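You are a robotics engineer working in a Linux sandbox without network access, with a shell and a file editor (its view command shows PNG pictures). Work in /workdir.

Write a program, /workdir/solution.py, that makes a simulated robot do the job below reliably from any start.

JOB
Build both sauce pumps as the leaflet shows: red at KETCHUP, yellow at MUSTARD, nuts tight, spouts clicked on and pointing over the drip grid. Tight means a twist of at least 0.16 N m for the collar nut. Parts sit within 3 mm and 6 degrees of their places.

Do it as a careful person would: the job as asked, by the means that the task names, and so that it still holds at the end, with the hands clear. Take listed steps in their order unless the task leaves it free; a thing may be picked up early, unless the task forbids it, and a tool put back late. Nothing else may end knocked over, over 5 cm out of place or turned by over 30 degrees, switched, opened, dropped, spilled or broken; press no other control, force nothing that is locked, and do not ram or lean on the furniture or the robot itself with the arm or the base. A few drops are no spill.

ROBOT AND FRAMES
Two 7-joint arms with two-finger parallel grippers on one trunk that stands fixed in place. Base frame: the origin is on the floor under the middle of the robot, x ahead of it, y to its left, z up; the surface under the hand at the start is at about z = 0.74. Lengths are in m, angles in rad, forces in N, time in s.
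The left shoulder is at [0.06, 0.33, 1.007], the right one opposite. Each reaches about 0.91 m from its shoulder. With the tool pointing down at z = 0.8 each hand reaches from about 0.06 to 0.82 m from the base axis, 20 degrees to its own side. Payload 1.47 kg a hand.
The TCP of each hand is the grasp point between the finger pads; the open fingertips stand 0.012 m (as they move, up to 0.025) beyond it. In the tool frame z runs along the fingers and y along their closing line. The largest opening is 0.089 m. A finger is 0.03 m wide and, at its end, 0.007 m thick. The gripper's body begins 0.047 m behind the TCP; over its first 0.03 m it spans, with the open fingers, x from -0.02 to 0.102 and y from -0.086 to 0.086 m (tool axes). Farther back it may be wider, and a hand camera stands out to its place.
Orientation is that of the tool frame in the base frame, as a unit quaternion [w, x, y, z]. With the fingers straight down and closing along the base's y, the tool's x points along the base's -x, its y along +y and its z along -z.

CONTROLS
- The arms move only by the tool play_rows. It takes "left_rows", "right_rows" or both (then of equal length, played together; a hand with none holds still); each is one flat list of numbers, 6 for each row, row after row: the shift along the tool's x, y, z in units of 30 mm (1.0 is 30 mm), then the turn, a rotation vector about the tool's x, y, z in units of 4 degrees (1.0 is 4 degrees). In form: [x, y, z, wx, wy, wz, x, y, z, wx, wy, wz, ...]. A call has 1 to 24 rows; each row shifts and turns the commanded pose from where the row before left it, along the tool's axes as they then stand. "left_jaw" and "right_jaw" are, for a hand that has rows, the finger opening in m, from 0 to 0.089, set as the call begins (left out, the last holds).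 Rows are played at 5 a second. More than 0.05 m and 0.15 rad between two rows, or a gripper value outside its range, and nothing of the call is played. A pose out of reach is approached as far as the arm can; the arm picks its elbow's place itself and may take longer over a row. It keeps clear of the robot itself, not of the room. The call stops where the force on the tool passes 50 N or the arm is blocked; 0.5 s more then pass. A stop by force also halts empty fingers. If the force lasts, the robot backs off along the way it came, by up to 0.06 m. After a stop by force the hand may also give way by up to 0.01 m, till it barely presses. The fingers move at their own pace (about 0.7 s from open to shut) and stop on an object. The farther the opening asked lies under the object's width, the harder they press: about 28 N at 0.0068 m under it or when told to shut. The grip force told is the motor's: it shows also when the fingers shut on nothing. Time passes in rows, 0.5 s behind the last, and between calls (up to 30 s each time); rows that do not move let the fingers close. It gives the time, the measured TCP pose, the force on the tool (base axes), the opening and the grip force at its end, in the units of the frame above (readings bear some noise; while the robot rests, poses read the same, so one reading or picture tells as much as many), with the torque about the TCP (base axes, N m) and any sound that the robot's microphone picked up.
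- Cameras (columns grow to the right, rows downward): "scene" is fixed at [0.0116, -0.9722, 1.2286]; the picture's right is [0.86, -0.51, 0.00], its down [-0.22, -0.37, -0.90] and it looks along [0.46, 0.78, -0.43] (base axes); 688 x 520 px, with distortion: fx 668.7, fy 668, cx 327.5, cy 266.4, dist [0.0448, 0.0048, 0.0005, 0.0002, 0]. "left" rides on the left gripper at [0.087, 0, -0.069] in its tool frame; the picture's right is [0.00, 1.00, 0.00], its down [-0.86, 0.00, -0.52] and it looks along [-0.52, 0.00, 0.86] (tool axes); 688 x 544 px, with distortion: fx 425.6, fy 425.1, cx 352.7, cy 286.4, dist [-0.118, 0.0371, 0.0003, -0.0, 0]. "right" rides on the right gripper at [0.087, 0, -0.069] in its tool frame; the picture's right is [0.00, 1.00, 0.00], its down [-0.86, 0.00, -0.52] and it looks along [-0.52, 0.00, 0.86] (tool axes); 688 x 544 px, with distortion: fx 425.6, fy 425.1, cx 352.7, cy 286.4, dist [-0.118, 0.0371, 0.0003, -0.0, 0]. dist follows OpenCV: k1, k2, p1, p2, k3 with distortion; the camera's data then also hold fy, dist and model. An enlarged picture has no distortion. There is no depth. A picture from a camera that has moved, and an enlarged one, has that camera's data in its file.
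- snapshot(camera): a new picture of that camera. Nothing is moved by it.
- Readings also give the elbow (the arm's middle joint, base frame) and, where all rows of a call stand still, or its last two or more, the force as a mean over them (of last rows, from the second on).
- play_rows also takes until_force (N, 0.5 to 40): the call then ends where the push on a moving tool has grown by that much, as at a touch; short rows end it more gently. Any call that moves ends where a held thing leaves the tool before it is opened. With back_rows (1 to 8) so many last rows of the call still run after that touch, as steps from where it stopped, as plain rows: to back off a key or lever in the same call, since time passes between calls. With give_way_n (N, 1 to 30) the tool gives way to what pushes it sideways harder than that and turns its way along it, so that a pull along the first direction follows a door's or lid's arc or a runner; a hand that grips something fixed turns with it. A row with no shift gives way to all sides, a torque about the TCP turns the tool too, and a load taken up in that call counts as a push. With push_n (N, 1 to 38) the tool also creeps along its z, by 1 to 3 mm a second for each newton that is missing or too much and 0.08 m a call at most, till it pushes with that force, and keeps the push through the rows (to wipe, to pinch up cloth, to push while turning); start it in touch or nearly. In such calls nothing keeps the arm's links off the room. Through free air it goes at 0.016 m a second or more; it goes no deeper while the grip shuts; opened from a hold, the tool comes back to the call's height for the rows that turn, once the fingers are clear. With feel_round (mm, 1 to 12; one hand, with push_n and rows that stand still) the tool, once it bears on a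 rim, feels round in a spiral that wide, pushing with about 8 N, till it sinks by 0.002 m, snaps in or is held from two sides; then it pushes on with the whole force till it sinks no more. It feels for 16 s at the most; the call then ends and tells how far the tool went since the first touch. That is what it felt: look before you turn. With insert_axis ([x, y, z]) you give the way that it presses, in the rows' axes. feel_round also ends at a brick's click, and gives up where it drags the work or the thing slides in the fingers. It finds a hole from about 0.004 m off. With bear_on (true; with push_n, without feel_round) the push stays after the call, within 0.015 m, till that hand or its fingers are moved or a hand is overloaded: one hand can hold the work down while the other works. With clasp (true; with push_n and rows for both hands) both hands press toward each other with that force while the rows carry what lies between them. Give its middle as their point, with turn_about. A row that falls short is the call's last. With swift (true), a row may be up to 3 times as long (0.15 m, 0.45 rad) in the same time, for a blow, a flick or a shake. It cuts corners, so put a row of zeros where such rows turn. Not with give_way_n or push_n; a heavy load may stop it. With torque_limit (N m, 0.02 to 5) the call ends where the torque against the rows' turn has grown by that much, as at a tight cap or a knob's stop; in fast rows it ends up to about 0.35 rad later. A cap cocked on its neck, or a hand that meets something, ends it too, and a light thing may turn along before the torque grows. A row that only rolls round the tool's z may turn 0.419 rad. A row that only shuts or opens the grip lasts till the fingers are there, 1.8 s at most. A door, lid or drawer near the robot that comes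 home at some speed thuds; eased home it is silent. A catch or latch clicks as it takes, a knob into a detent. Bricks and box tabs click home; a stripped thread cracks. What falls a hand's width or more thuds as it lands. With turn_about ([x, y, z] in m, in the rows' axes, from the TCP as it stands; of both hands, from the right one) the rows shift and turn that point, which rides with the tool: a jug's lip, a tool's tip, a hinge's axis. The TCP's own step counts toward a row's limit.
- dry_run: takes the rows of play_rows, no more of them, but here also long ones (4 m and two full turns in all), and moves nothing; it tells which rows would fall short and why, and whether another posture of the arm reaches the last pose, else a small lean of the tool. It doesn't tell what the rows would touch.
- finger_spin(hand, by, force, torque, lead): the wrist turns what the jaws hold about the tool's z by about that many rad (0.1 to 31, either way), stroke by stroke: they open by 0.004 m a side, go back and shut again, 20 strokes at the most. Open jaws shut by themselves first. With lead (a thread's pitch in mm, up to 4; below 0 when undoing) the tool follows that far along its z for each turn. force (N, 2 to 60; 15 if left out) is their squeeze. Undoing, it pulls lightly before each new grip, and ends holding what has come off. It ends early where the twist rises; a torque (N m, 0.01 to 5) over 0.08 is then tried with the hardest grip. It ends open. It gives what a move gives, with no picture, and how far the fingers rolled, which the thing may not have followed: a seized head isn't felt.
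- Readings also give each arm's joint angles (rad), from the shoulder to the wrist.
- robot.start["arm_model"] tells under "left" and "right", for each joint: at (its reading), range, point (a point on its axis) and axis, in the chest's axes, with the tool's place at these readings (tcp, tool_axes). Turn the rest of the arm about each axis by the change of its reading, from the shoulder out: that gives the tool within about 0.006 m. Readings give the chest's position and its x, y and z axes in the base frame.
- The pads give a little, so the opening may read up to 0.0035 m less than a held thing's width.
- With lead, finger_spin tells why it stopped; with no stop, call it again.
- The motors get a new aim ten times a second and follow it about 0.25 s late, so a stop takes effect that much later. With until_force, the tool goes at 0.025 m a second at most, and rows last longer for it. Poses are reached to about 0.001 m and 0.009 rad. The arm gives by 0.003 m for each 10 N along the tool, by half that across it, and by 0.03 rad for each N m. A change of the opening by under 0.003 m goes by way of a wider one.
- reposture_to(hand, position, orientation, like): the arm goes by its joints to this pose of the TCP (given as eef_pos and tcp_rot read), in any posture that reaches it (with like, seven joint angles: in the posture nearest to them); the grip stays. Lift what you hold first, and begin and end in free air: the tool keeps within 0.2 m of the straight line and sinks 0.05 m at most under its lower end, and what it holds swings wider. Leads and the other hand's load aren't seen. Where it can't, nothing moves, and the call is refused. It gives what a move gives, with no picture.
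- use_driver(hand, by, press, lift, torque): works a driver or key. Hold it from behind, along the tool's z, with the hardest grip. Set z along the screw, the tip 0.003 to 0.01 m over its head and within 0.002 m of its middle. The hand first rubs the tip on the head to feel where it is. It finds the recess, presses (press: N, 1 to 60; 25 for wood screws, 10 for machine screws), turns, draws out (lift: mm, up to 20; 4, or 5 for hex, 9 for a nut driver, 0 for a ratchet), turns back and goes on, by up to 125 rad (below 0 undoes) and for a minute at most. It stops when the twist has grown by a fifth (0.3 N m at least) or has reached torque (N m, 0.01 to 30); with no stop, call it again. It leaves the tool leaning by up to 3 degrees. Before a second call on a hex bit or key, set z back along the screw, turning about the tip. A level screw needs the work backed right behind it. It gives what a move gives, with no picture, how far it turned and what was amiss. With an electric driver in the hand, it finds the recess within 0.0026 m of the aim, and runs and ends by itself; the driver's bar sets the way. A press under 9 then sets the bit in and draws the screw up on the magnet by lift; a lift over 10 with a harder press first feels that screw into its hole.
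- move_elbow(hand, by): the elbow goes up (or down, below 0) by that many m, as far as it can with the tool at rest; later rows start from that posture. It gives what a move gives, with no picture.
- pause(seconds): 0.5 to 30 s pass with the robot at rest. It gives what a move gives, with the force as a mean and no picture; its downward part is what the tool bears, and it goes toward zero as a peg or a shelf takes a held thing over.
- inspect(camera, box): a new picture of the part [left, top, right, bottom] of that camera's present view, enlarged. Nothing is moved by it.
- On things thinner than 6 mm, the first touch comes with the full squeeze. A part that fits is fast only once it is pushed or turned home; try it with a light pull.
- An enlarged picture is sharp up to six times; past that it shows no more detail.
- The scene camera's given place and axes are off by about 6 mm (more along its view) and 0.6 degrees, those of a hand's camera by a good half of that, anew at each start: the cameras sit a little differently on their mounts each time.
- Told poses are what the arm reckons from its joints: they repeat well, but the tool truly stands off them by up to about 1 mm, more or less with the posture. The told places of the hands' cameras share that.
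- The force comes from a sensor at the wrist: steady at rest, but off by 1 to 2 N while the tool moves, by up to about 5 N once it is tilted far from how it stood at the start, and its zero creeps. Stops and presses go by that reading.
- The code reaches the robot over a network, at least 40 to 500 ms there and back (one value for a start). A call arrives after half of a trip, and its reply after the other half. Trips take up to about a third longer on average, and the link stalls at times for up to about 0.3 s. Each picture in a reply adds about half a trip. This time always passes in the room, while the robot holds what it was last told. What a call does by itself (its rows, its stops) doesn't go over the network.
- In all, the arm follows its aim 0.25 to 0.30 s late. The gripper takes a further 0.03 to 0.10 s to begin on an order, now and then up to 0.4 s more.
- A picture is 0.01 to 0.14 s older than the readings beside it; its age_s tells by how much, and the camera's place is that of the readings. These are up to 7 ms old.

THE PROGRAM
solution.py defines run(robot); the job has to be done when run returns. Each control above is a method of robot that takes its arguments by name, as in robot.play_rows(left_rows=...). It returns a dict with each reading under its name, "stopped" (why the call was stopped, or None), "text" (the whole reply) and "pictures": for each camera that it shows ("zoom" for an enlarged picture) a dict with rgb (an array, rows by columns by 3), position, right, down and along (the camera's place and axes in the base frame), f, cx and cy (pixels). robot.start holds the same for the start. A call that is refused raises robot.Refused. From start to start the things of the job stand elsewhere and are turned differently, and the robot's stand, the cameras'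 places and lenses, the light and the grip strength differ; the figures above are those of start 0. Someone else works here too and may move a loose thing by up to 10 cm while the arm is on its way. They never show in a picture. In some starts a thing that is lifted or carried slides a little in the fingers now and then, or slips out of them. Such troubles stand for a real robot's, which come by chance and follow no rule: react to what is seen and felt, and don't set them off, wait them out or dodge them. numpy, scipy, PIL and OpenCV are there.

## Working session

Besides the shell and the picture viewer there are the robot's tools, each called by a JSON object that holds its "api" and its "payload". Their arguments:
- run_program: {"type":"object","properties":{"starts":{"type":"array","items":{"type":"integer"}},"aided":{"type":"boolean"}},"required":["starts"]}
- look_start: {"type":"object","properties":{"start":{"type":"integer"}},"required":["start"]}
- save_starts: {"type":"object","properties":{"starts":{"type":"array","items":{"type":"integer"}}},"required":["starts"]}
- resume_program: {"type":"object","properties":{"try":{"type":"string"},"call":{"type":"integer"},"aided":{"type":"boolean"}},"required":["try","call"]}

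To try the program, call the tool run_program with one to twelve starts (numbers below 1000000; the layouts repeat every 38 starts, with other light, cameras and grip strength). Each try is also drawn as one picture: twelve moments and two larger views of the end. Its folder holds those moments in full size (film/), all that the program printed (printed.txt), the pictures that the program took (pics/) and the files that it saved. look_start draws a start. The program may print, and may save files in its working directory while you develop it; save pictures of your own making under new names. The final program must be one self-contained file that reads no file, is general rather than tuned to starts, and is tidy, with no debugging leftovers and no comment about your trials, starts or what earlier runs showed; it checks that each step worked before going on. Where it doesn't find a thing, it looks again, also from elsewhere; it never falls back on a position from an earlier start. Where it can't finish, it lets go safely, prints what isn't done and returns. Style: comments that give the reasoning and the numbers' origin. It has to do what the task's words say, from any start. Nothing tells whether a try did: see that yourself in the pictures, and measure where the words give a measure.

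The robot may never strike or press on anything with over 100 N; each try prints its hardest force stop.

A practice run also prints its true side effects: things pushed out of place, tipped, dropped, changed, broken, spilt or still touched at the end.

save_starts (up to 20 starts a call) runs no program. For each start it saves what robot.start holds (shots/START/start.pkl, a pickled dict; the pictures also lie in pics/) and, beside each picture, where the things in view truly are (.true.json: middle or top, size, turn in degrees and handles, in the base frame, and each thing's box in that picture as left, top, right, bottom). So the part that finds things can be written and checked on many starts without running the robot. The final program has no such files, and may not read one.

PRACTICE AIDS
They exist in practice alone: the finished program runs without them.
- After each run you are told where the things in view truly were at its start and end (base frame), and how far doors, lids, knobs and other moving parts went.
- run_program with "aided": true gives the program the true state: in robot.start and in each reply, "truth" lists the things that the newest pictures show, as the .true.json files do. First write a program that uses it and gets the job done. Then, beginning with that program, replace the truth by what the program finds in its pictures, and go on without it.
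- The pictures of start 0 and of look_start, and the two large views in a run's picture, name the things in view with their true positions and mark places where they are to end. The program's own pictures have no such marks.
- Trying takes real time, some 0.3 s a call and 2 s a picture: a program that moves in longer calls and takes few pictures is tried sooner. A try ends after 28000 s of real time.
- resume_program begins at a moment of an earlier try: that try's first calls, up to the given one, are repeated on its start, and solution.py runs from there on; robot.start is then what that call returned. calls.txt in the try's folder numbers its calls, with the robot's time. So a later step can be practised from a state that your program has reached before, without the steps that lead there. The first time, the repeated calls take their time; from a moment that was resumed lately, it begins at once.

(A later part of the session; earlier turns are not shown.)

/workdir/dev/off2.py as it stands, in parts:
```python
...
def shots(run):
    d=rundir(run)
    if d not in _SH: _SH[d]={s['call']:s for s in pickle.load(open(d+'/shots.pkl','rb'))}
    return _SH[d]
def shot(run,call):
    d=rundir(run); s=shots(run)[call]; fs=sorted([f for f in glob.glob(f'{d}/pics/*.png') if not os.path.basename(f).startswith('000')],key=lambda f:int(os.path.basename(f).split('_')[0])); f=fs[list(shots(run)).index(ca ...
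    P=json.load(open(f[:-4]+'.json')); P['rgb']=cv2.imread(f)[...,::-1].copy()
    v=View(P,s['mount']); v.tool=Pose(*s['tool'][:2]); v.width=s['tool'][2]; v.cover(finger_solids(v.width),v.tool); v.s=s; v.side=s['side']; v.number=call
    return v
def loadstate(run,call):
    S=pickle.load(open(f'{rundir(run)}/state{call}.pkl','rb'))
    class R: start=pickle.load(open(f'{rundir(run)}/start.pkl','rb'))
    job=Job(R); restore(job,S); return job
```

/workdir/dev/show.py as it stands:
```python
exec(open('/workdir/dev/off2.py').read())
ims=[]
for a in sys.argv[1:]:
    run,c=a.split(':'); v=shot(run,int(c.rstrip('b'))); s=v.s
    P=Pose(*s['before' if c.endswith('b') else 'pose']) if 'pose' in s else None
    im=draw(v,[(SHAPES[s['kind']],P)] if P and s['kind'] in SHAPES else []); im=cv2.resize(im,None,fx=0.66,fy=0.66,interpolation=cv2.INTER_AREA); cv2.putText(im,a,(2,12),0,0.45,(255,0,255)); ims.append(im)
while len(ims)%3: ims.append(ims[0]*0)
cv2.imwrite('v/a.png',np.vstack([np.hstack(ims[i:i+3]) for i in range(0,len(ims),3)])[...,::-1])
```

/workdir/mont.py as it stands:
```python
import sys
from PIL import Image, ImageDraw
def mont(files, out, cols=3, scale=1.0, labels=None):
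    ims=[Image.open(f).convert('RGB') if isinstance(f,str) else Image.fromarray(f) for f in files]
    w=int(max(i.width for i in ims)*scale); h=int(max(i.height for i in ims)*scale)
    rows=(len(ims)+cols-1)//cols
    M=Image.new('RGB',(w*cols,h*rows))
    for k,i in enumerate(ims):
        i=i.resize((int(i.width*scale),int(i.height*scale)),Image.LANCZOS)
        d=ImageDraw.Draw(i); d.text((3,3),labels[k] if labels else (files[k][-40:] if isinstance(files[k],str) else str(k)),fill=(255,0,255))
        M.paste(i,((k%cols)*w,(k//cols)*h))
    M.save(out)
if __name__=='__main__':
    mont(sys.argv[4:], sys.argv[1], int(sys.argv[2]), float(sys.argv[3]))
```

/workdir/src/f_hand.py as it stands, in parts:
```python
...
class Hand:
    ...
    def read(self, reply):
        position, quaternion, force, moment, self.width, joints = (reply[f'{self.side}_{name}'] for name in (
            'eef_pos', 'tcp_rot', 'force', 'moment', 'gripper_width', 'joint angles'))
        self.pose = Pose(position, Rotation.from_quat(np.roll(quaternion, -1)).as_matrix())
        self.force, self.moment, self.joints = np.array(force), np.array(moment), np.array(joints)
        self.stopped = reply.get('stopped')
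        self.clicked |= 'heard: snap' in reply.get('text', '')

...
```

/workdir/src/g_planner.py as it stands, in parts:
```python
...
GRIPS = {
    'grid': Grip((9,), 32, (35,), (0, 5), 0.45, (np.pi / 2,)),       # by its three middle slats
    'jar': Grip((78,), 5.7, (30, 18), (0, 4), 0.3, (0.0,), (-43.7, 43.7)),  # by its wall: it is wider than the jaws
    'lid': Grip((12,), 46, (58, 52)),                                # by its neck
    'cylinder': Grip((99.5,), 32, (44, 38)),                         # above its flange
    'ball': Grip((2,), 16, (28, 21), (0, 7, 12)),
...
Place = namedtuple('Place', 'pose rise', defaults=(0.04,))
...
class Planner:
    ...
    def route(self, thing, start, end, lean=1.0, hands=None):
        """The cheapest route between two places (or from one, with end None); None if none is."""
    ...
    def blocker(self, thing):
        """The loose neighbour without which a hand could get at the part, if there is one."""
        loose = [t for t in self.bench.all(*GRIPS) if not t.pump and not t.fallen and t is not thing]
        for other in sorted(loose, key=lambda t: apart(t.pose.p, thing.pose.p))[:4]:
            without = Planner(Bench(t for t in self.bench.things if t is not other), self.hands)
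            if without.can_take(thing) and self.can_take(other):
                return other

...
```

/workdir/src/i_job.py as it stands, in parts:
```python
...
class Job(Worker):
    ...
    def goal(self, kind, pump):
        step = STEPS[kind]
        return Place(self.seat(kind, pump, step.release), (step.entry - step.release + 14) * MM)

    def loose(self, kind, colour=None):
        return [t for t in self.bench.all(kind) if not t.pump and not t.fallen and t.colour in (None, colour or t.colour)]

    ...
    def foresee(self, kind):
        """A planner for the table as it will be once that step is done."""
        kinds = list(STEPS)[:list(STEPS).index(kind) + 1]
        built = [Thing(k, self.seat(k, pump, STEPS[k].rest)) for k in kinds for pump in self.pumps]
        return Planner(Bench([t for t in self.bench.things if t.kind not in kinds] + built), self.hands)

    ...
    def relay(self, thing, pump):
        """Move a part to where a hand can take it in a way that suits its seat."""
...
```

```bash
cd /workdir; for s in 3 5 15; do echo "=== $s"; grep -E "SETBACK|INDUCE|DROP|SEARCH|suspects|examined|rescue|release|forgot|RELAY|END|Traceback" runs/036_start$s/log.txt | cut -c1-210; done
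```

```text
=== 3
  examined ball c94 0.25 ball [754.0 9.8 740.0 y0.0 t0.0] 1.00 TRUTH [-1.  -1.8  0. ] y125 t0
  examined ball c110 0.06 ball [764.1 -69.7 755.7 y0.0 t0.0] 1.00 TRUTH [-11.1  77.7 -15.7] y125 t0
  examined ball c129 0.22 ball [479.4 -89.0 736.1 y0.0 t0.0] 1.00 TRUTH [-71.4 -59.    3.9] y-16 t0
  suspects ball 0.33 [754.0, 9.0, 748.0] 0.30 [263.0, -454.0, 749.0] 0.23 [266.0, 380.0, 749.0] 0.23 [763.0, -104.0, 745.0] 0.20 [489.0, -574.0, 855.0]
  examined ball c145 0.36 ball [753.0 8.4 740.0 y0.0 t0.0] 1.00 TRUTH [-0.  -0.4  0. ] y125 t0
  examined ball c153 0.00
  examined ball c153 0.00
  examined ball c169 0.10 ball [778.8 -76.9 744.3 y0.0 t0.0] 1.00 TRUTH [-25.8  84.9  -4.3] y125 t0
SETBACK the fingers did not close on the grid
SETBACK the grid is not where it was seen
SEARCH [200, 203, 206, 209, 212, 215, 218, 221, 225, 228, 231, 234, 237, 240, 243, 246] 16
  examined grid c263 0.75 grid [543.1 -362.0 744.0 y87.9 t0.0] 1.00 TRUTH [ 0.9 -0.   1. ] y-92 t0
RELAY ball [752.6 10.7 740.0 y0.4 t0.0] -> [490.0 120.0 744.0 y0.0 t0.0] left [4.0 0.0 30.7 y0.0 t17.2] 1.85
RELAY spring [766.0 -91.9 740.0 y-0.0 t0.0] -> [490.0 -200.0 740.0 y0.0 t0.0] right [3.0 0.0 63.7 y0.0 t17.2] 1.44
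RELAY ring [764.6 -49.2 740.0 y-0.0 t0.0] -> [510.0 180.0 744.0 y0.0 t0.0] right [3.0 0.0 30.7 y0.0 t17.2] 1.84
INDUCE lid 0.77
DROP lid [672.2 6.7 878.4 y-26.5 t0.1]
SETBACK the lid is not on its seat
SEARCH [475, 478, 481, 484, 487, 490, 493, 496, 501, 504, 507, 510, 513, 516, 519, 522] 16
  suspects lid 0.24 [787.0, -413.0, 787.0] 0.23 [690.0, 46.0, 785.0] 0.15 [597.0, -50.0, 851.0] 0.15 [599.0, -16.0, 856.0]
  examined lid c538 0.21 lid [798.7 -415.4 786.7 y0.0 t82.4] -0.13 TRUTH [-79.6  98.4 -30.2] y92 t0
  examined lid c554 0.00
  examined lid c570 0.07 lid [545.0 4.9 785.6 y-68.9 t84.7] -0.09 TRUTH [142.1  51.3   1.4] y-64 t73
  examined lid c586 0.16 lid [555.7 20.8 781.8 y111.6 t76.6] 0.23 TRUTH [131.3  35.1   1.6] y-64 t73
  suspects lid 0.48 [560.0, -232.0, 780.0] 0.46 [690.0, -232.0, 782.0] 0.42 [561.0, -230.0, 780.0] 0.39 [735.0, -231.0, 780.0] 0.39 [665.0, -229.0, 788.0]
  examined lid c614 0.21 lid [554.7 -240.2 784.2 y90.1 t67.3] -0.39 TRUTH [175.3 -87.  -25. ] y92 t0
  examined lid c630 0.22 lid [675.6 -240.0 789.0 y87.0 t73.7] -0.28 TRUTH [ 53.9 -87.5 -30.9] y92 t0
  examined lid c646 0.00
  examined lid c662 0.00
  suspects lid 0.41 [526.0, -49.0, 801.0] 0.37 [712.0, -222.0, 779.0] 0.34 [734.0, -218.0, 784.0] 0.32 [679.0, -228.0, 786.0] 0.30 [454.0, 159.0, 788.0]
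  examined lid c690 0.25 lid [521.8 -67.8 796.0 y-179.9 t68.6] -0.36 TRUTH [179.4 113.9  -5.9] y-64 t73
  examined lid c706 -0.02 lid [679.8 -216.5 781.6 y79.3 t67.7] 0.38 TRUTH [ 52.1 -90.5 -30.8] y92 t0
  examined lid c722 0.00
  examined lid c738 0.10 lid [686.3 -242.6 784.5 y92.2 t70.7] -0.33 TRUTH [ 44.  -84.7 -25.9] y92 t0
  suspects lid 0.52 [670.0, -232.0, 780.0] 0.46 [430.0, -357.0, 787.0] 0.45 [784.0, -422.0, 795.0] 0.44 [431.0, -449.0, 787.0] 0.43 [543.0, -229.0, 784.0]
  examined lid c799 0.16 lid [681.0 -238.9 788.6 y88.3 t73.7] -0.28 TRUTH [ 48.7 -88.7 -30.6] y92 t0
  examined lid c807 0.41 lid [457.2 -353.6 787.7 y0.1 t78.4] 0.20 TRUTH [283.5  36.6 -34.9] y92 t0
  examined lid c823 0.00
  examined lid c839 0.28 lid [446.9 -406.4 797.1 y-0.1 t84.5] -0.10 TRUTH [272.1  89.5 -41.1] y92 t0
  rescue lid cost 1.20 right w84/89 tool [470.1 -353.6 795.6 y0.1 t11.6] -> [511.4 -430.7 794.9 y30.0 t15.5] part [499.9 -437.4 787.9 y30.0 t74.5]
SETBACK the fingers did not close on the lid
SEARCH [848, 851, 854, 857, 860, 863, 866, 869, 873, 876, 879, 882, 885, 888, 891, 894] 16
  suspects lid 0.24 [598.0, -15.0, 850.0] 0.23 [691.0, 46.0, 786.0] 0.17 [596.0, -52.0, 846.0] 0.13 [736.0, -13.0, 784.0] 0.11 [712.0, -51.0, 854.0]
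  examined lid c910 0.10 lid [563.8 29.3 797.2 y-82.8 t78.2] -0.20 TRUTH [125.8  27.4  -9. ] y-64 t73
  examined lid c926 0.00
  examined lid c942 -0.08 lid [592.0 -95.7 852.7 y0.8 t86.0] -0.07 TRUTH [ 88.  141.5 -66. ] y-64 t73
  examined lid c958 0.05 lid [760.4 -52.7 785.6 y-3.5 t60.4] -0.49 TRUTH [-79.   99.3   5.9] y-64 t73
  suspects lid 0.43 [538.0, -226.0, 779.0] 0.37 [521.0, -65.0, 797.0] 0.35 [475.0, 105.0, 786.0] 0.30 [844.0, 122.0, 775.0] 0.28 [580.0, -195.0, 842.0]
  examined lid c987 0.21 lid [531.4 -241.3 787.0 y90.0 t67.0] -0.39 TRUTH [198.6 -85.9 -27.7] y92 t0
  examined lid c1003 0.23 lid [520.6 -103.8 794.9 y178.3 t70.4] -0.34 TRUTH [180.7 149.5  -5.2] y-64 t73
  examined lid c1020 0.12 lid [442.0 124.3 790.8 y-180.0 t74.3] -0.27 TRUTH [259.6 -78.3  -1.8] y-64 t73
  examined lid c1036 0.32 lid [859.6 106.7 782.6 y164.9 t68.6] 0.37 TRUTH [-178.4  -58.1   -0.6] y-64 t73
  rescue lid cost 1.71 left w84/89 tool [845.1 110.6 784.3 y-15.1 t36.4] -> [720.0 142.6 791.2 y-60.0 t30.5] part [727.4 129.9 787.9 y120.0 t74.5]
SETBACK the fingers did not close on the lid
END [['grid', 'jar'], ['jar']] cpu 563
=== 5
  examined ball c90 0.09 ball [276.6 10.5 740.0 y0.0 t0.0] 1.00 TRUTH [359.4   0.5   0. ] y64 t0
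  examined ball c106 0.50 ball [634.5 10.2 740.0 y0.0 t0.0] 1.00 TRUTH [1.5 0.8 0. ] y64 t0
INDUCE grid 1.0
DROP grid [536.5 -194.8 819.4 y13.6 t0.1]
INDUCE ball 0.38
DROP ball [577.8 -52.4 905.8 y38.1 t3.2]
SETBACK the ball slipped out of the fingers
SEARCH [371, 374, 377, 380, 383, 386, 389, 392, 397, 400, 403, 406, 409, 412, 415, 418] 16
  examined ball c430 0.07 ball [317.6 19.5 740.0 y0.0 t0.0] 1.00 TRUTH [261.4 -71.5 111. ] y12 t7
  examined ball c447 0.06 ball [489.2 682.5 740.0 y0.0 t0.0] 1.00 TRUTH [  89.8 -734.5  111. ] y12 t7
  examined ball c463 0.01 ball [743.1 613.1 740.0 y0.0 t0.0] 1.00 TRUTH [-164.1 -665.1  111. ] y12 t7
  suspects ball 0.39 [577.0, -54.0, 859.0] 0.20 [481.0, -133.0, 865.0] 0.15 [456.0, -98.0, 860.0] 0.11 [551.0, -138.0, 863.0]
  examined ball c479 0.44 ball [577.9 -52.0 848.0 y0.0 t0.0] 1.00 TRUTH [1.1 0.  3. ] y12 t7
  examined ball c496 0.11 ball [459.7 -137.3 848.0 y0.0 t0.0] 1.00 TRUTH [119.3  85.3   3. ] y12 t7
  examined ball c512 0.16 ball [463.2 -137.2 851.0 y0.0 t0.0] 1.00 TRUTH [115.8  85.2   0. ] y12 t7
  examined ball c528 0.09 ball [569.4 -136.0 848.0 y0.0 t0.0] 1.00 TRUTH [ 9.6 84.   3. ] y12 t7
SETBACK no hand can move the ball
SETBACK no hand can move the ball
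SETBACK no hand can move the ball
END [['grid', 'jar', 'lid', 'cylinder', 'ball'], ['jar', 'lid', 'cylinder']] cpu 272
=== 15
INDUCE lid 0.58
DROP lid [698.1 -149.9 878.7 y16.7 t0.1]
SETBACK the lid slipped out of the fingers
SEARCH [244, 247, 250, 253, 256, 259, 262, 265, 270, 273, 276, 279, 282, 285, 288, 291] 16
  examined lid c308 0.83 lid [714.4 -248.5 765.4 y85.7 t1.7] -1.00 TRUTH [1.6 0.2 0.6] y-29 t180
  rescue lid cost 3.09 right w84/89 tool [711.1 -247.8 780.1 y-22.1 t59.6] -> [544.9 -381.0 798.9 y-75.0 t45.5] part [541.0 -366.4 799.5 y10.9 t74.5]
SETBACK the lid slipped out of the fingers
SEARCH [320, 323, 326, 329, 332, 335, 338, 341, 345, 348, 351, 354, 357, 360, 363, 366] 16
  examined lid c383 0.83 lid [715.3 -245.4 765.4 y66.9 t0.2] -1.00 TRUTH [1.7 0.4 0.6] y-29 t180
  rescue lid cost 3.06 right w84/89 tool [711.9 -245.0 780.1 y-8.4 t60.1] -> [544.9 -381.0 798.9 y-75.0 t45.5] part [541.0 -366.4 799.5 y19.1 t74.5]
  release [540.9 -366.7 795.3 y19.0 t74.6] TRUTH [-0.2  0.4 -3.2] y166 t77
  examined lid c412 0.96 lid [551.6 -388.1 744.0 y108.6 t0.0] 1.00 TRUTH [1.4 1.1 0. ] y143 t0
INDUCE cylinder 0.94
DROP cylinder [663.7 -115.2 895.1 y25.0 t0.1]
SETBACK the cylinder is not on its seat
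SEARCH [520, 523, 526, 529, 532, 535, 538, 541, 546, 549, 552, 555, 558, 561, 564, 567] 16
  suspects cylinder 0.63 [676.0, -198.0, 769.0] 0.41 [655.0, -81.0, 805.0] 0.34 [651.0, 10.0, 897.0] 0.33 [646.0, -84.0, 904.0] 0.33 [647.0, 20.0, 900.0]
  examined cylinder c584 0.59 cylinder [657.5 -147.1 755.4 y110.8 t76.5] 0.23 TRUTH [ 1.3  0.8 -0.4] y-157 t76
  rescue cylinder cost 0.85 right w31/47 tool [680.4 -207.5 784.2 y-69.2 t16.5] -> [678.7 -253.5 812.5 y-30.0 t60.0] part [690.0 -260.0 743.0 y150.0 t0.0]
  release [690.0 -259.0 744.5 y150.1 t0.3] TRUTH [ 1.1  0.2 -0.2] y-111 t1
  examined cylinder c611 0.79 cylinder [689.9 -260.2 744.0 y50.9 t0.0] 1.00 TRUTH [1.1 1.2 0.3] y-110 t0
INDUCE ball 0.86
DROP ball [637.7 43.8 915.2 y-27.2 t0.3]
SETBACK the ball is not on its seat
SEARCH [674, 677, 680, 683, 686, 689, 692, 695, 700, 703, 706, 709, 712, 715, 718, 721] 16
  forgot spring [486.9 67.7 740.0 y-0.0 t0.0] [0.03 0.18 0.22 0.05] TRUTH [-34.9  22.3   0. ] y92 t0
  examined ball c738 0.07 ball [475.4 117.4 740.0 y0.0 t0.0] 1.00 TRUTH [  66.6 -304.4    0. ] y61 t0
  examined ball c754 0.13 ball [446.9 91.9 740.0 y0.0 t0.0] 1.00 TRUTH [  95.1 -278.9    0. ] y61 t0
  examined ball c770 0.11 ball [590.0 650.1 740.0 y0.0 t0.0] 1.00 TRUTH [ -48.  -837.1    0. ] y61 t0
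  suspects ball 0.22 [447.0, 88.0, 744.0] 0.18 [646.0, 47.0, 854.0] 0.12 [652.0, -94.0, 861.0]
  examined ball c786 0.05 ball [472.9 116.4 740.0 y0.0 t0.0] 1.00 TRUTH [  69.1 -303.4    0. ] y61 t0
  examined ball c802 0.15 ball [670.1 32.2 848.0 y0.0 t0.0] 1.00 TRUTH [-128.1 -219.2 -108. ] y61 t0
  examined ball c818 0.14 ball [608.8 -106.3 841.7 y0.0 t0.0] 1.00 TRUTH [ -66.8  -80.7 -101.7] y61 t0
  examined spring c834 0.67 spring [453.4 89.6 740.0 y48.5 t0.0] 1.00 TRUTH [-1.4  0.4  0. ] y92 t0
  examined ball c862 0.09 ball [448.4 104.9 752.3 y0.0 t0.0] 1.00 TRUTH [  93.6 -291.9  -12.3] y61 t0
  examined ball c879 0.05 ball [472.5 -199.7 740.0 y0.0 t0.0] 1.00 TRUTH [69.5 12.7  0. ] y61 t0
  examined ball c896 0.11 ball [444.4 162.8 745.2 y0.0 t0.0] 1.00 TRUTH [  97.6 -349.8   -5.2] y61 t0
  suspects ball 0.23 [424.0, 94.0, 752.0] 0.20 [640.0, 78.0, 858.0] 0.11 [722.0, -200.0, 749.0]
  examined ball c912 0.11 ball [393.6 135.4 740.0 y0.0 t0.0] 1.00 TRUTH [ 148.4 -322.4    0. ] y61 t0
  examined ball c928 0.12 ball [663.5 46.6 848.0 y0.0 t0.0] 1.00 TRUTH [-121.5 -233.6 -108. ] y61 t0
  examined ball c946 0.03 ball [701.7 -197.7 746.6 y0.0 t0.0] 1.00 TRUTH [-159.7   10.7   -6.6] y61 t0
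  examined ball c978 0.03 ball [742.3 82.2 740.0 y0.0 t0.0] 1.00 TRUTH [-200.3 -269.2    0. ] y61 t0
  examined ball c998 0.05 ball [791.8 124.7 748.5 y0.0 t0.0] 1.00 TRUTH [-249.8 -311.7   -8.5] y61 t0
  suspects ball 0.14 [627.0, -107.0, 860.0] 0.12 [868.0, -181.0, 751.0] 0.10 [525.0, -139.0, 746.0]
  examined ball c1015 0.22 ball [599.9 -78.2 805.6 y0.0 t0.0] 1.00 TRUTH [ -57.9 -108.8  -65.6] y61 t0
  examined ball c1032 0.00
  examined ball c1050 0.00
  examined ball c1111 0.18 ball [539.1 -132.8 736.2 y0.0 t0.0] 1.00 TRUTH [  2.9 -54.2   3.8] y61 t0
  examined ball c1129 0.07 ball [795.0 -226.4 740.0 y0.0 t0.0] 1.00 TRUTH [-253.    39.4    0. ] y61 t0
  suspects ball 0.27 [872.0, -185.0, 747.0] 0.22 [664.0, -133.0, 856.0] 0.17 [259.0, -684.0, 752.0] 0.16 [244.0, -234.0, 752.0] 0.15 [285.0, -385.0, 750.0]
  examined ball c1145 0.00
  examined ball c1161 0.09 ball [636.5 -100.1 848.0 y0.0 t0.0] 1.00 TRUTH [ -94.5  -86.9 -108. ] y61 t0
  examined ball c1173 0.00
  examined ball c1173 0.00
  examined ball c1235 -0.06 ball [755.4 614.2 740.0 y0.0 t0.0] 1.00 TRUTH [-213.4 -801.2    0. ] y61 t0
  examined ball c1251 0.08 ball [796.4 189.3 744.0 y0.0 t0.0] 1.00 TRUTH [-254.4 -376.3   -4. ] y61 t0
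  suspects ball 0.16 [284.0, -13.0, 744.0] 0.16 [244.0, 219.0, 749.0] 0.15 [224.0, 412.0, 745.0] 0.15 [289.0, 201.0, 751.0] 0.15 [241.0, -64.0, 746.0]
  examined ball c1263 0.10 ball [257.0 19.4 740.0 y0.0 t0.0] 1.00 TRUTH [ 285.  -206.4    0. ] y61 t0
  examined ball c1263 0.00
  examined ball c1263 0.00
  examined ball c1271 0.14 ball [272.4 204.3 740.0 y0.0 t0.0] 1.00 TRUTH [ 269.6 -391.3    0. ] y61 t0
SETBACK no ball stands ready
SEARCH [1302, 1305, 1308, 1311, 1314, 1317, 1320, 1323, 1327, 1330, 1333, 1336, 1339, 1342, 1345, 1348] 16
  examined ball c1364 0.02 ball [573.4 408.5 740.0 y0.0 t0.0] 1.00 TRUTH [  83.6 -367.5   35. ] y-97 t60
  examined ball c1381 -0.22 ball [362.9 -588.0 743.9 y0.0 t0.0] 1.00 TRUTH [294.1 629.   31.1] y-97 t60
  suspects ball 0.22 [444.0, 94.0, 758.0] 0.20 [648.0, -96.0, 854.0] 0.14 [671.0, 49.0, 857.0]
  examined ball c1398 0.00
  examined ball c1414 0.10 ball [610.0 -104.6 851.0 y0.0 t0.0] 1.00 TRUTH [ 47.  145.6 -76. ] y-97 t60
  examined ball c1430 0.12 ball [652.4 26.0 854.8 y0.0 t0.0] 1.00 TRUTH [  4.6  15.  -79.8] y-97 t60
  examined ball c1459 0.06 ball [647.6 -199.4 740.0 y0.0 t0.0] 1.00 TRUTH [  9.4 240.4  35. ] y-97 t60
  examined ball c1476 0.10 ball [455.7 105.9 747.6 y0.0 t0.0] 1.00 TRUTH [201.3 -64.9  27.4] y-97 t60
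  examined ball c1493 0.09 ball [442.3 -230.7 740.0 y0.0 t0.0] 1.00 TRUTH [214.7 271.7  35. ] y-97 t60
  suspects ball 0.21 [541.0, -132.0, 744.0]
  examined ball c1509 0.05 ball [537.9 -146.6 740.0 y0.0 t0.0] 1.00 TRUTH [119.1 187.6  35. ] y-97 t60
  examined ball c1541 0.14 ball [815.6 -121.3 740.0 y0.0 t0.0] 1.00 TRUTH [-158.6  162.3   35. ] y-97 t60
  examined ball c1559 0.07 ball [794.7 -228.4 740.0 y0.0 t0.0] 1.00 TRUTH [-137.7  269.4   35. ] y-97 t60
  examined ball c1575 0.08 ball [794.4 -231.5 740.0 y0.0 t0.0] 1.00 TRUTH [-137.4  272.5   35. ] y-97 t60
  suspects ball 0.25 [798.0, -135.0, 753.0] 0.13 [708.0, 60.0, 852.0] 0.12 [778.0, 117.0, 751.0]
  examined ball c1593 0.11 ball [821.2 -127.6 752.5 y0.0 t0.0] 1.00 TRUTH [-164.2  168.6   22.5] y-97 t60
  examined ball c1610 0.16 ball [666.0 30.5 848.0 y0.0 t0.0] 1.00 TRUTH [ -9.   10.5 -73. ] y-97 t60
  examined ball c1628 0.05 ball [785.4 118.4 754.5 y0.0 t0.0] 1.00 TRUTH [-128.4  -77.4   20.5] y-97 t60
  examined ball c1690 0.00
  examined ball c1708 0.07 ball [794.8 -267.0 740.0 y0.0 t0.0] 1.00 TRUTH [-137.8  308.    35. ] y-97 t60
  suspects ball 0.23 [872.0, -185.0, 747.0] 0.15 [244.0, -233.0, 752.0] 0.14 [287.0, -44.0, 749.0] 0.12 [243.0, -729.0, 749.0] 0.11 [227.0, -151.0, 751.0]
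  examined ball c1724 0.15 ball [881.2 -177.5 740.0 y0.0 t0.0] 1.00 TRUTH [-224.2  218.5   35. ] y-97 t60
  examined ball c1724 0.00
  examined ball c1733 -0.02 ball [253.0 -60.3 740.0 y0.0 t0.0] 1.00 TRUTH [404.  101.3  35. ] y-97 t60
  examined ball c1745 -0.11 ball [250.7 -693.9 740.0 y0.0 t0.0] 1.00 TRUTH [406.3 734.9  35. ] y-97 t60
  examined ball c1807 -0.06 ball [753.7 615.0 740.0 y0.0 t0.0] 1.00 TRUTH [ -96.7 -574.    35. ] y-97 t60
  examined ball c1823 0.01 ball [741.3 727.7 740.0 y0.0 t0.0] 1.00 TRUTH [ -84.3 -686.7   35. ] y-97 t60
  suspects ball 0.17 [662.0, -53.0, 858.0] 0.16 [610.0, 630.0, 746.0] 0.16 [245.0, 220.0, 750.0] 0.16 [284.0, -14.0, 744.0] 0.12 [863.0, 579.0, 746.0]
  examined ball c1839 0.17 ball [652.3 -93.4 851.0 y0.0 t0.0] 1.00 TRUTH [  4.7 134.4 -76. ] y-97 t60
  examined ball c1855 0.08 ball [588.5 651.1 740.0 y0.0 t0.0] 1.00 TRUTH [  68.5 -610.1   35. ] y-97 t60
  examined ball c1855 0.00
  examined ball c1867 0.11 ball [297.2 -52.9 740.0 y0.0 t0.0] 1.00 TRUTH [359.8  93.9  35. ] y-97 t60
SETBACK no ball stands ready
SEARCH [1870, 1873, 1876, 1879, 1882, 1885, 1888, 1891, 1895, 1898, 1901, 1904, 1907, 1910, 1913, 1916] 16
  examined ball c1932 0.12 ball [581.5 -133.5 740.0 y0.0 t0.0] 1.00 TRUTH [ 75.5 174.5  35. ] y-97 t60
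  examined ball c1949 -0.05 ball [645.2 667.0 740.0 y0.0 t0.0] 1.00 TRUTH [  11.8 -626.    35. ] y-97 t60
  suspects ball
  examined ball c1977 0.09 ball [475.0 118.1 740.0 y0.0 t0.0] 1.00 TRUTH [182.  -77.1  35. ] y-97 t60
  examined ball c1994 0.02 ball [512.6 -186.4 740.0 y0.0 t0.0] 1.00 TRUTH [144.4 227.4  35. ] y-97 t60
  examined ball c2010 0.05 ball [612.2 -157.0 740.0 y0.0 t0.0] 1.00 TRUTH [ 44.8 198.   35. ] y-97 t60
  suspects ball 0.15 [727.0, 109.0, 763.0] 0.11 [722.0, -200.0, 748.0] 0.10 [549.0, -94.0, 764.0]
  examined ball c2029 0.08 ball [684.7 122.8 740.0 y0.0 t0.0] 1.00 TRUTH [-27.7 -81.8  35. ] y-97 t60
  examined ball c2047 0.04 ball [698.1 -197.5 746.6 y0.0 t0.0] 1.00 TRUTH [-41.1 238.5  28.4] y-97 t60
  examined ball c2063 0.11 ball [576.4 -113.0 748.0 y0.0 t0.0] 1.00 TRUTH [ 80.6 154.   27. ] y-97 t60
  examined ball c2091 0.03 ball [579.0 -200.4 740.0 y0.0 t0.0] 1.00 TRUTH [ 78.  241.4  35. ] y-97 t60
  examined ball c2109 0.04 ball [797.3 -231.3 756.1 y0.0 t0.0] 1.00 TRUTH [-140.3  272.3   18.9] y-97 t60
  examined ball c2125 0.04 ball [719.7 -197.8 747.1 y0.0 t0.0] 1.00 TRUTH [-62.7 238.8  27.9] y-97 t60
  suspects ball 0.24 [800.0, -134.0, 749.0] 0.18 [437.0, 93.0, 753.0] 0.14 [866.0, -181.0, 751.0] 0.13 [706.0, 61.0, 852.0] 0.10 [779.0, 119.0, 750.0]
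  examined ball c2145 0.07 ball [816.7 -120.1 744.5 y0.0 t0.0] 1.00 TRUTH [-159.7  161.1   30.5] y-97 t60
  examined ball c2162 0.00
  examined ball c2179 0.17 ball [889.6 -143.1 740.0 y0.0 t0.0] 1.00 TRUTH [-232.6  184.1   35. ] y-97 t60
  examined ball c2195 0.19 ball [671.2 37.3 851.0 y0.0 t0.0] 1.00 TRUTH [-14.2   3.7 -76. ] y-97 t60
  examined ball c2256 0.09 ball [794.4 -444.1 740.0 y0.0 t0.0] 1.00 TRUTH [-137.4  485.1   35. ] y-97 t60
  examined ball c2273 0.00
  examined ball c2291 0.06 ball [793.3 -309.0 740.0 y0.0 t0.0] 1.00 TRUTH [-136.3  350.    35. ] y-97 t60
  suspects ball 0.19 [538.0, -137.0, 748.0] 0.17 [257.0, -685.0, 748.0] 0.15 [230.0, -43.0, 749.0] 0.14 [243.0, -250.0, 749.0] 0.12 [288.0, -43.0, 749.0]
  examined ball c2309 0.00
  examined ball c2321 0.00
  examined ball c2329 0.00
  examined ball c2329 0.00
  examined ball c2392 -0.01 ball [720.2 664.2 740.0 y0.0 t0.0] 1.00 TRUTH [ -63.2 -623.2   35. ] y-97 t60
  suspects ball 0.26 [461.0, 96.0, 753.0] 0.16 [245.0, 220.0, 751.0] 0.16 [225.0, 412.0, 747.0] 0.15 [243.0, -64.0, 747.0] 0.15 [610.0, 629.0, 748.0]
  examined ball c2408 0.24 ball [447.6 100.5 740.0 y0.0 t0.0] 1.00 TRUTH [209.4 -59.5  35. ] y-97 t60
  examined ball c2408 0.00
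  examined ball c2408 0.00
  examined ball c2417 0.00
SETBACK no ball stands ready
END [['grid', 'jar', 'lid', 'cylinder', 'ball'], ['jar', 'lid', 'cylinder']] cpu 517
```

```bash
cd /workdir; cat > dev/t33.py <<'E'
exec(open('/workdir/dev/off2.py').read())
job=loadstate(sys.argv[1],int(sys.argv[2])); kind=sys.argv[3]
for t in job.bench.things: print(t,t.pose,t.pump and t.pump.colour)
pump=job.pumps[0]
for thing in job.loose(kind):
    t0=time.time(); print(thing,thing.pose)
    r=job.planner.route(thing,Place(thing.pose),None); print(' take',r and (r.cost,r.hand.side,r.grasp,r.opening),time.time()-t0)
    for p in job.pumps:
        r=job.planner.route(thing,Place(thing.pose),job.goal(kind,p),GRIPS[kind].lean); print(' direct',p.colour,r and (r.cost,r.hand.side,r.grasp,r.opening),time.time()-t0)
        r=job.planner.route(thing,job.goal(kind,p),None,GRIPS[kind].lean); print(' at goal',p.colour,r and (r.cost,r.hand.side,r.grasp,r.opening),time.time()-t0)
    print(' blocker',job.planner.blocker(thing))
    r=job.planner.relay(thing,job.goal(kind,pump),job.foresee(kind)); print(' relay',r and (r[0],r[1].pose),time.time()-t0)
E
python3 dev/t33.py 036_start12 991 ring
```

```text
leaflet [770.8 -159.0 740.0 y-6.4 t0.0] None
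tray [504.5 -470.1 740.0 y-90.3 t0.0] None
tray [520.1 105.5 740.0 y-90.0 t0.0] None
stand [586.4 -192.1 740.0 y12.2 t0.0] None
yellow spout [449.5 -447.2 744.0 y89.5 t0.0] None
red spout [464.9 40.4 744.0 y138.4 t0.0] None
ring [643.5 -713.1 740.0 y-0.0 t0.0] None
ring [337.1 -1.6 740.0 y-0.0 t0.0] None
grid [598.5 -249.9 748.0 y12.2 t0.0] red
red jar [521.7 -175.8 748.0 y12.2 t0.0] red
yellow jar [639.5 -149.6 748.0 y12.2 t0.0] yellow
lid [521.8 -175.9 841.0 y12.2 t0.0] red
lid [639.6 -150.3 841.0 y12.2 t0.0] yellow
cylinder [521.5 -175.7 771.0 y12.2 t0.0] red
cylinder [639.5 -150.7 771.0 y12.2 t0.0] yellow
ball [522.0 -175.2 775.0 y12.2 t0.0] red
ball [639.3 -150.3 775.0 y12.2 t0.0] yellow
spring [522.0 -175.5 776.5 y12.2 t0.0] red
spring [639.4 -150.7 776.5 y12.2 t0.0] yellow
red plunger [521.1 -175.1 832.0 y12.2 t0.0] red
yellow plunger [638.8 -151.3 832.0 y12.2 t0.0] yellow
nut [523.2 -177.2 869.5 y12.2 t0.0] red
nut [640.3 -150.6 869.5 y12.2 t0.0] yellow
ring [643.5 -713.1 740.0 y-0.0 t0.0]
 take (np.float64(0.5126881210296433), 'right', [0.0 0.0 27.4 y0.0 t0.0], 0.034) 0.2611868381500244
 direct red (np.float64(0.5237803270758427), 'right', [0.0 0.0 27.4 y0.0 t0.0], 0.034) 0.5357723236083984
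 at goal red (np.float64(0.01109220604619936), 'right', [0.0 0.0 27.4 y0.0 t0.0], 0.034) 0.8477892875671387
 direct yellow (np.float64(0.5213168578604302), 'right', [0.0 0.0 27.4 y0.0 t0.0], 0.034) 1.108177900314331
 at goal yellow (np.float64(0.008628736830786866), 'right', [0.0 0.0 27.4 y0.0 t0.0], 0.034) 1.3614025115966797
 blocker yellow spout
 relay (np.float64(0.5266264601610324), [590.0 -480.0 744.0 y0.0 t0.0]) 8.25460958480835
ring [337.1 -1.6 740.0 y-0.0 t0.0]
 take None 1.0080256462097168
 direct red None 2.524613380432129
 at goal red (np.float64(0.01109220604619936), 'right', [0.0 0.0 27.4 y0.0 t0.0], 0.034) 2.8015787601470947
 direct yellow None 4.364219427108765
 at goal yellow (np.float64(0.008628736830786866), 'right', [0.0 0.0 27.4 y0.0 t0.0], 0.034) 4.620772838592529
 blocker None
 relay None 66.3698148727417
```

View /workdir/runs/036_start12/film.png

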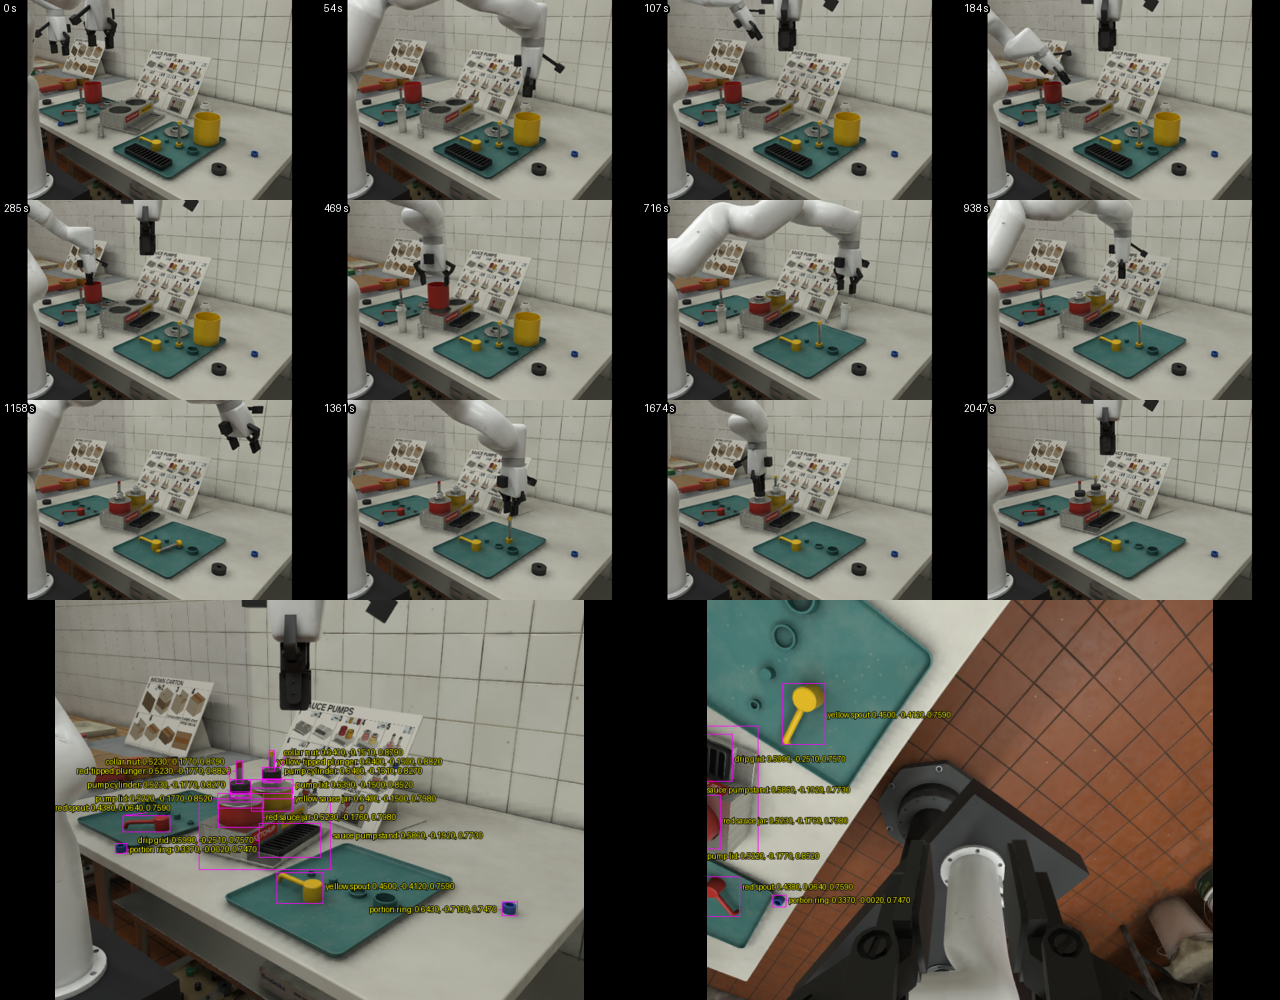

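```bash
cd /workdir; python3 dev/show.py 036_start3:542 036_start3:546 036_start3:550 036_start3:554 036_start3:534 036_start3:807 2>&1 | tail -3; grep -n "examined lid c554" -B22 runs/036_start3/log.txt | cut -c1-150 | tail -24; ls runs/036_start3/film runs/036_start10/film
```

```text
                          ~~~~^^^^^^^^^^^^^^^^^^^^^^^^
  File "<string>", line 89, in shot
KeyError: 542
354-    c497 836.9 l repo  [269.3 580.2 1129.9 y51.7 t0.3] w88.8 f [ 0.5  0.3 -0.2] mz0.02 q3=-0.0 q7=0.0
355-    c498 838.8 r play rows=2 jaw=0.089 [269.9 -580.0 1129.6 y-51.4 t0.1] w88.8 f [-0.3 -0.1  0.8] mz0.00 q3=-0.0 q7=0.0
356-    c499 840.8 r play rows=6 [331.3 -592.4 1085.6 y-43.8 t31.4] w88.8 f [-0.4 -1.2  1.7] mz0.09 q3=0.0 q7=-0.0
357-    c502 845.0 r repo  [524.6 -599.8 1086.6 y-30.3 t31.1] w88.8 f [ 0.1 -1.2  1.5] mz0.07 q3=0.0 q7=0.0
358-    c505 848.6 r repo  [723.4 -604.6 1086.1 y-22.5 t31.1] w88.8 f [ 0.4 -1.3  1.6] mz0.09 q3=0.0 q7=0.0
359-    c508 851.8 r repo  [719.7 -376.6 1086.4 y-3.9 t31.4] w88.8 f [-0.1 -1.4  1.2] mz0.10 q3=0.0 q7=0.0
360-    c511 855.3 r repo  [519.5 -376.6 1086.1 y-5.6 t31.2] w88.8 f [ 0.1 -1.3  1.3] mz0.10 q3=-0.0 q7=-0.0
361-    c514 859.5 r repo  [310.4 -172.2 1095.6 y32.1 t20.1] w88.8 f [ 0.2 -0.6  1. ] mz0.03 q3=0.0 q7=-0.0
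362-    c517 862.9 r repo  [523.2 -154.2 1085.5 y21.0 t30.8] w88.8 f [ 0.5 -1.1  1.1] mz0.09 q3=-0.0 q7=-0.0
363-    c520 866.4 r repo  [722.3 -150.3 1085.5 y15.3 t31.0] w88.8 f [ 0.  -0.7  1.2] mz0.06 q3=-0.0 q7=-0.0
364-SEARCH [475, 478, 481, 484, 487, 490, 493, 496, 501, 504, 507, 510, 513, 516, 519, 522] 16
365-   lid 0.29/0.22
366-  suspects lid 0.24 [787.0, -413.0, 787.0] 0.23 [690.0, 46.0, 785.0] 0.15 [597.0, -50.0, 851.0] 0.15 [599.0, -16.0, 856.0]
367-    c523 899.9 r repo  [771.0 -337.3 968.7 y-0.7 t6.9] w88.8 f [ 0.  -0.1  2.1] mz-0.01 q3=-0.0 q7=-0.0
368-    c527 904.8 r play rows=5 [754.3 -484.6 967.7 y-12.4 t6.8] w88.8 f [-0.1 -0.2  1.1] mz0.01 q3=-0.1 q7=-0.0
369-    c531 909.8 r play rows=6 [678.3 -483.5 937.7 y-13.8 t38.8] w88.8 f [ 0.3 -1.8  1.3] mz0.15 q3=-0.1 q7=-0.1
370-    c535 914.7 r repo  [696.8 -321.8 938.4 y0.6 t38.8] w88.8 f [ 0.4 -1.6  1.3] mz0.15 q3=0.0 q7=-0.0
371-  examined lid c538 0.21 lid [798.7 -415.4 786.7 y0.0 t82.4] -0.13 TRUTH [-79.6  98.4 -30.2] y92 t0
372-    c539 928.2 r repo  [630.3 94.7 966.3 y36.9 t7.0] w88.8 f [-0.1  0.   1. ] mz0.00 q3=0.0 q7=0.0
373-    c543 933.7 r play rows=5 [705.6 -31.4 966.4 y25.0 t6.9] w88.8 f [-0.4 -0.1  1.5] mz0.00 q3=-0.0 q7=-0.0
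374-    c547 938.7 r play rows=6 [645.8 -75.7 936.8 y23.5 t38.9] w88.8 f [ 0.7 -1.   1.1] mz0.11 q3=-0.0 q7=-0.0
375-    c551 943.0 r repo  [563.0 65.5 937.2 y37.8 t38.9] w88.8 f [ 0.8 -1.3  1.2] mz0.15 q3=0.0 q7=0.1
376:  examined lid c554 0.00
runs/036_start10/film:
00_0s.png
01_20s.png
02_41s.png
03_53s.png
04_73s.png
05_97s.png
06_142s.png
07_176s.png
08_207s.png
09_231s.png
10_275s.png
11_318s.png

runs/036_start3/film:
00_0s.png
01_46s.png
02_81s.png
03_165s.png
04_279s.png
05_437s.png
06_604s.png
07_834s.png
08_1070s.png
09_1330s.png
10_1553s.png
11_1873s.png
```

```bash
cd /workdir; python3 dev/show.py 036_start3:541 036_start3:545 036_start3:549 036_start3:553 036_start3:802 036_start3:1023 2>&1 | tail -3; python3 - <<'E'
exec(open('/workdir/dev/off2.py').read())
print([c for c in shots('036_start3') if 520<c<560 or 795<c<810 or 1015<c<1040])
E
```

```text
[522, 525, 529, 533, 537, 541, 545, 549, 553, 557, 798, 802, 806, 1019, 1023, 1027, 1031, 1035]
```

View /workdir/v/a.png

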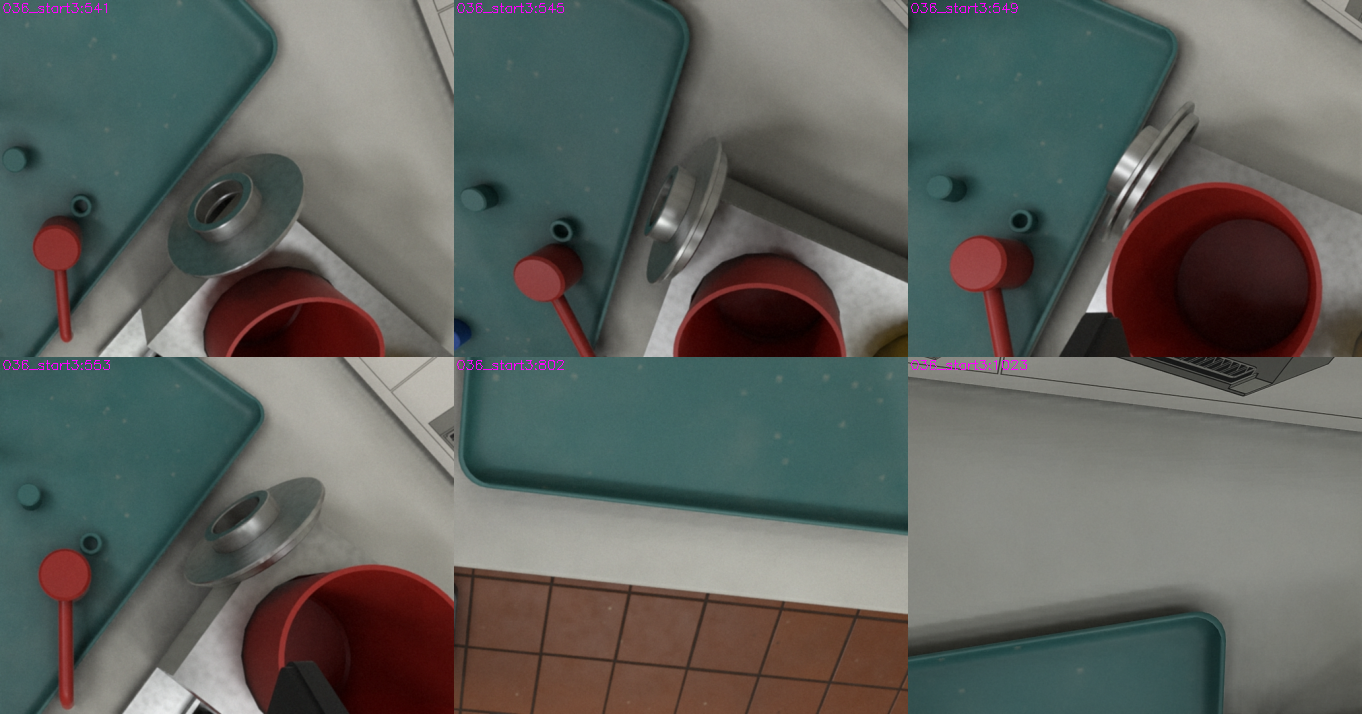

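```bash
cd /workdir; python3 - <<'E'
exec(open('/workdir/dev/off2.py').read())
last=None
for c,s in shots('036_start5').items():
    for t in s['truth']:
        if 'yellow-tipped' in t['name']:
            k=(tuple(t['centre']),round(t.get('tilt',0)))
            if k!=last: print(c,k)
            last=k
for c in (541,545,549,553):
    v=shot('036_start3',c)
    T=[t for t in v.s['truth'] if 'pump lid' in t['name']]
    print([(t['centre'],t['yaw'],t.get('tilt')) for t in T])
v=shot('036_start3',541)
for px in [(300,370),(400,270),(420,310),(330,390),(200,100),(100,100)]:
    rgb=(v.rgb[px[1],px[0]]*v.balance).astype(np.float32); print(px,cv2.cvtColor(rgb.reshape(1,1,3),cv2.COLOR_RGB2HSV))
E
grep -n "plunger" runs/036_start5/log.txt | cut -c1-200 | head; cat runs/036_start5/printed.txt | tail
```

```text
4 ((0.544, -0.459, 0.794), 0)
553 ((0.573, -0.478, 0.755), 96)
[([0.691, 0.046, 0.786], -64.0, 73), ([0.73, -0.317, 0.755], 92.0, 0)]
[([0.691, 0.046, 0.786], -64.0, 73), ([0.73, -0.317, 0.755], 92.0, 0)]
[([0.691, 0.046, 0.786], -64.0, 73), ([0.73, -0.317, 0.755], 92.0, 0)]
[([0.691, 0.046, 0.786], -64.0, 73), ([0.73, -0.317, 0.755], 92.0, 0)]
(300, 370) [[[184.3605   0.2719  60.3333]]]
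(400, 270) [[[178.706    0.191   69.9836]]]
(420, 310) [[[184.4461   0.1673  73.8563]]]
(330, 390) [[[181.9977   0.1978  64.4943]]]
(200, 100) [[[183.6441   0.3808 100.9023]]]
(100, 100) [[[189.0725   0.3468 106.1035]]]
51:   plunger 0.91/0.70 0.85/0.67
62:found red plunger [498.2 175.8 744.0 y0.0 t0.0] TRUTH [ 0.8  0.2 -0. ] y-88 t0
63:found yellow plunger [541.5 -459.3 744.0 y0.0 t0.0] TRUTH [ 2.5  0.3 -0. ] y-88 t0
ball of the red pump: the ball slipped out of the fingers
ball of the yellow pump: no hand can move the ball
ball of the yellow pump: no hand can move the ball
ball of the yellow pump: no hand can move the ball
Not done: gave up on the ball of the yellow pump.
```

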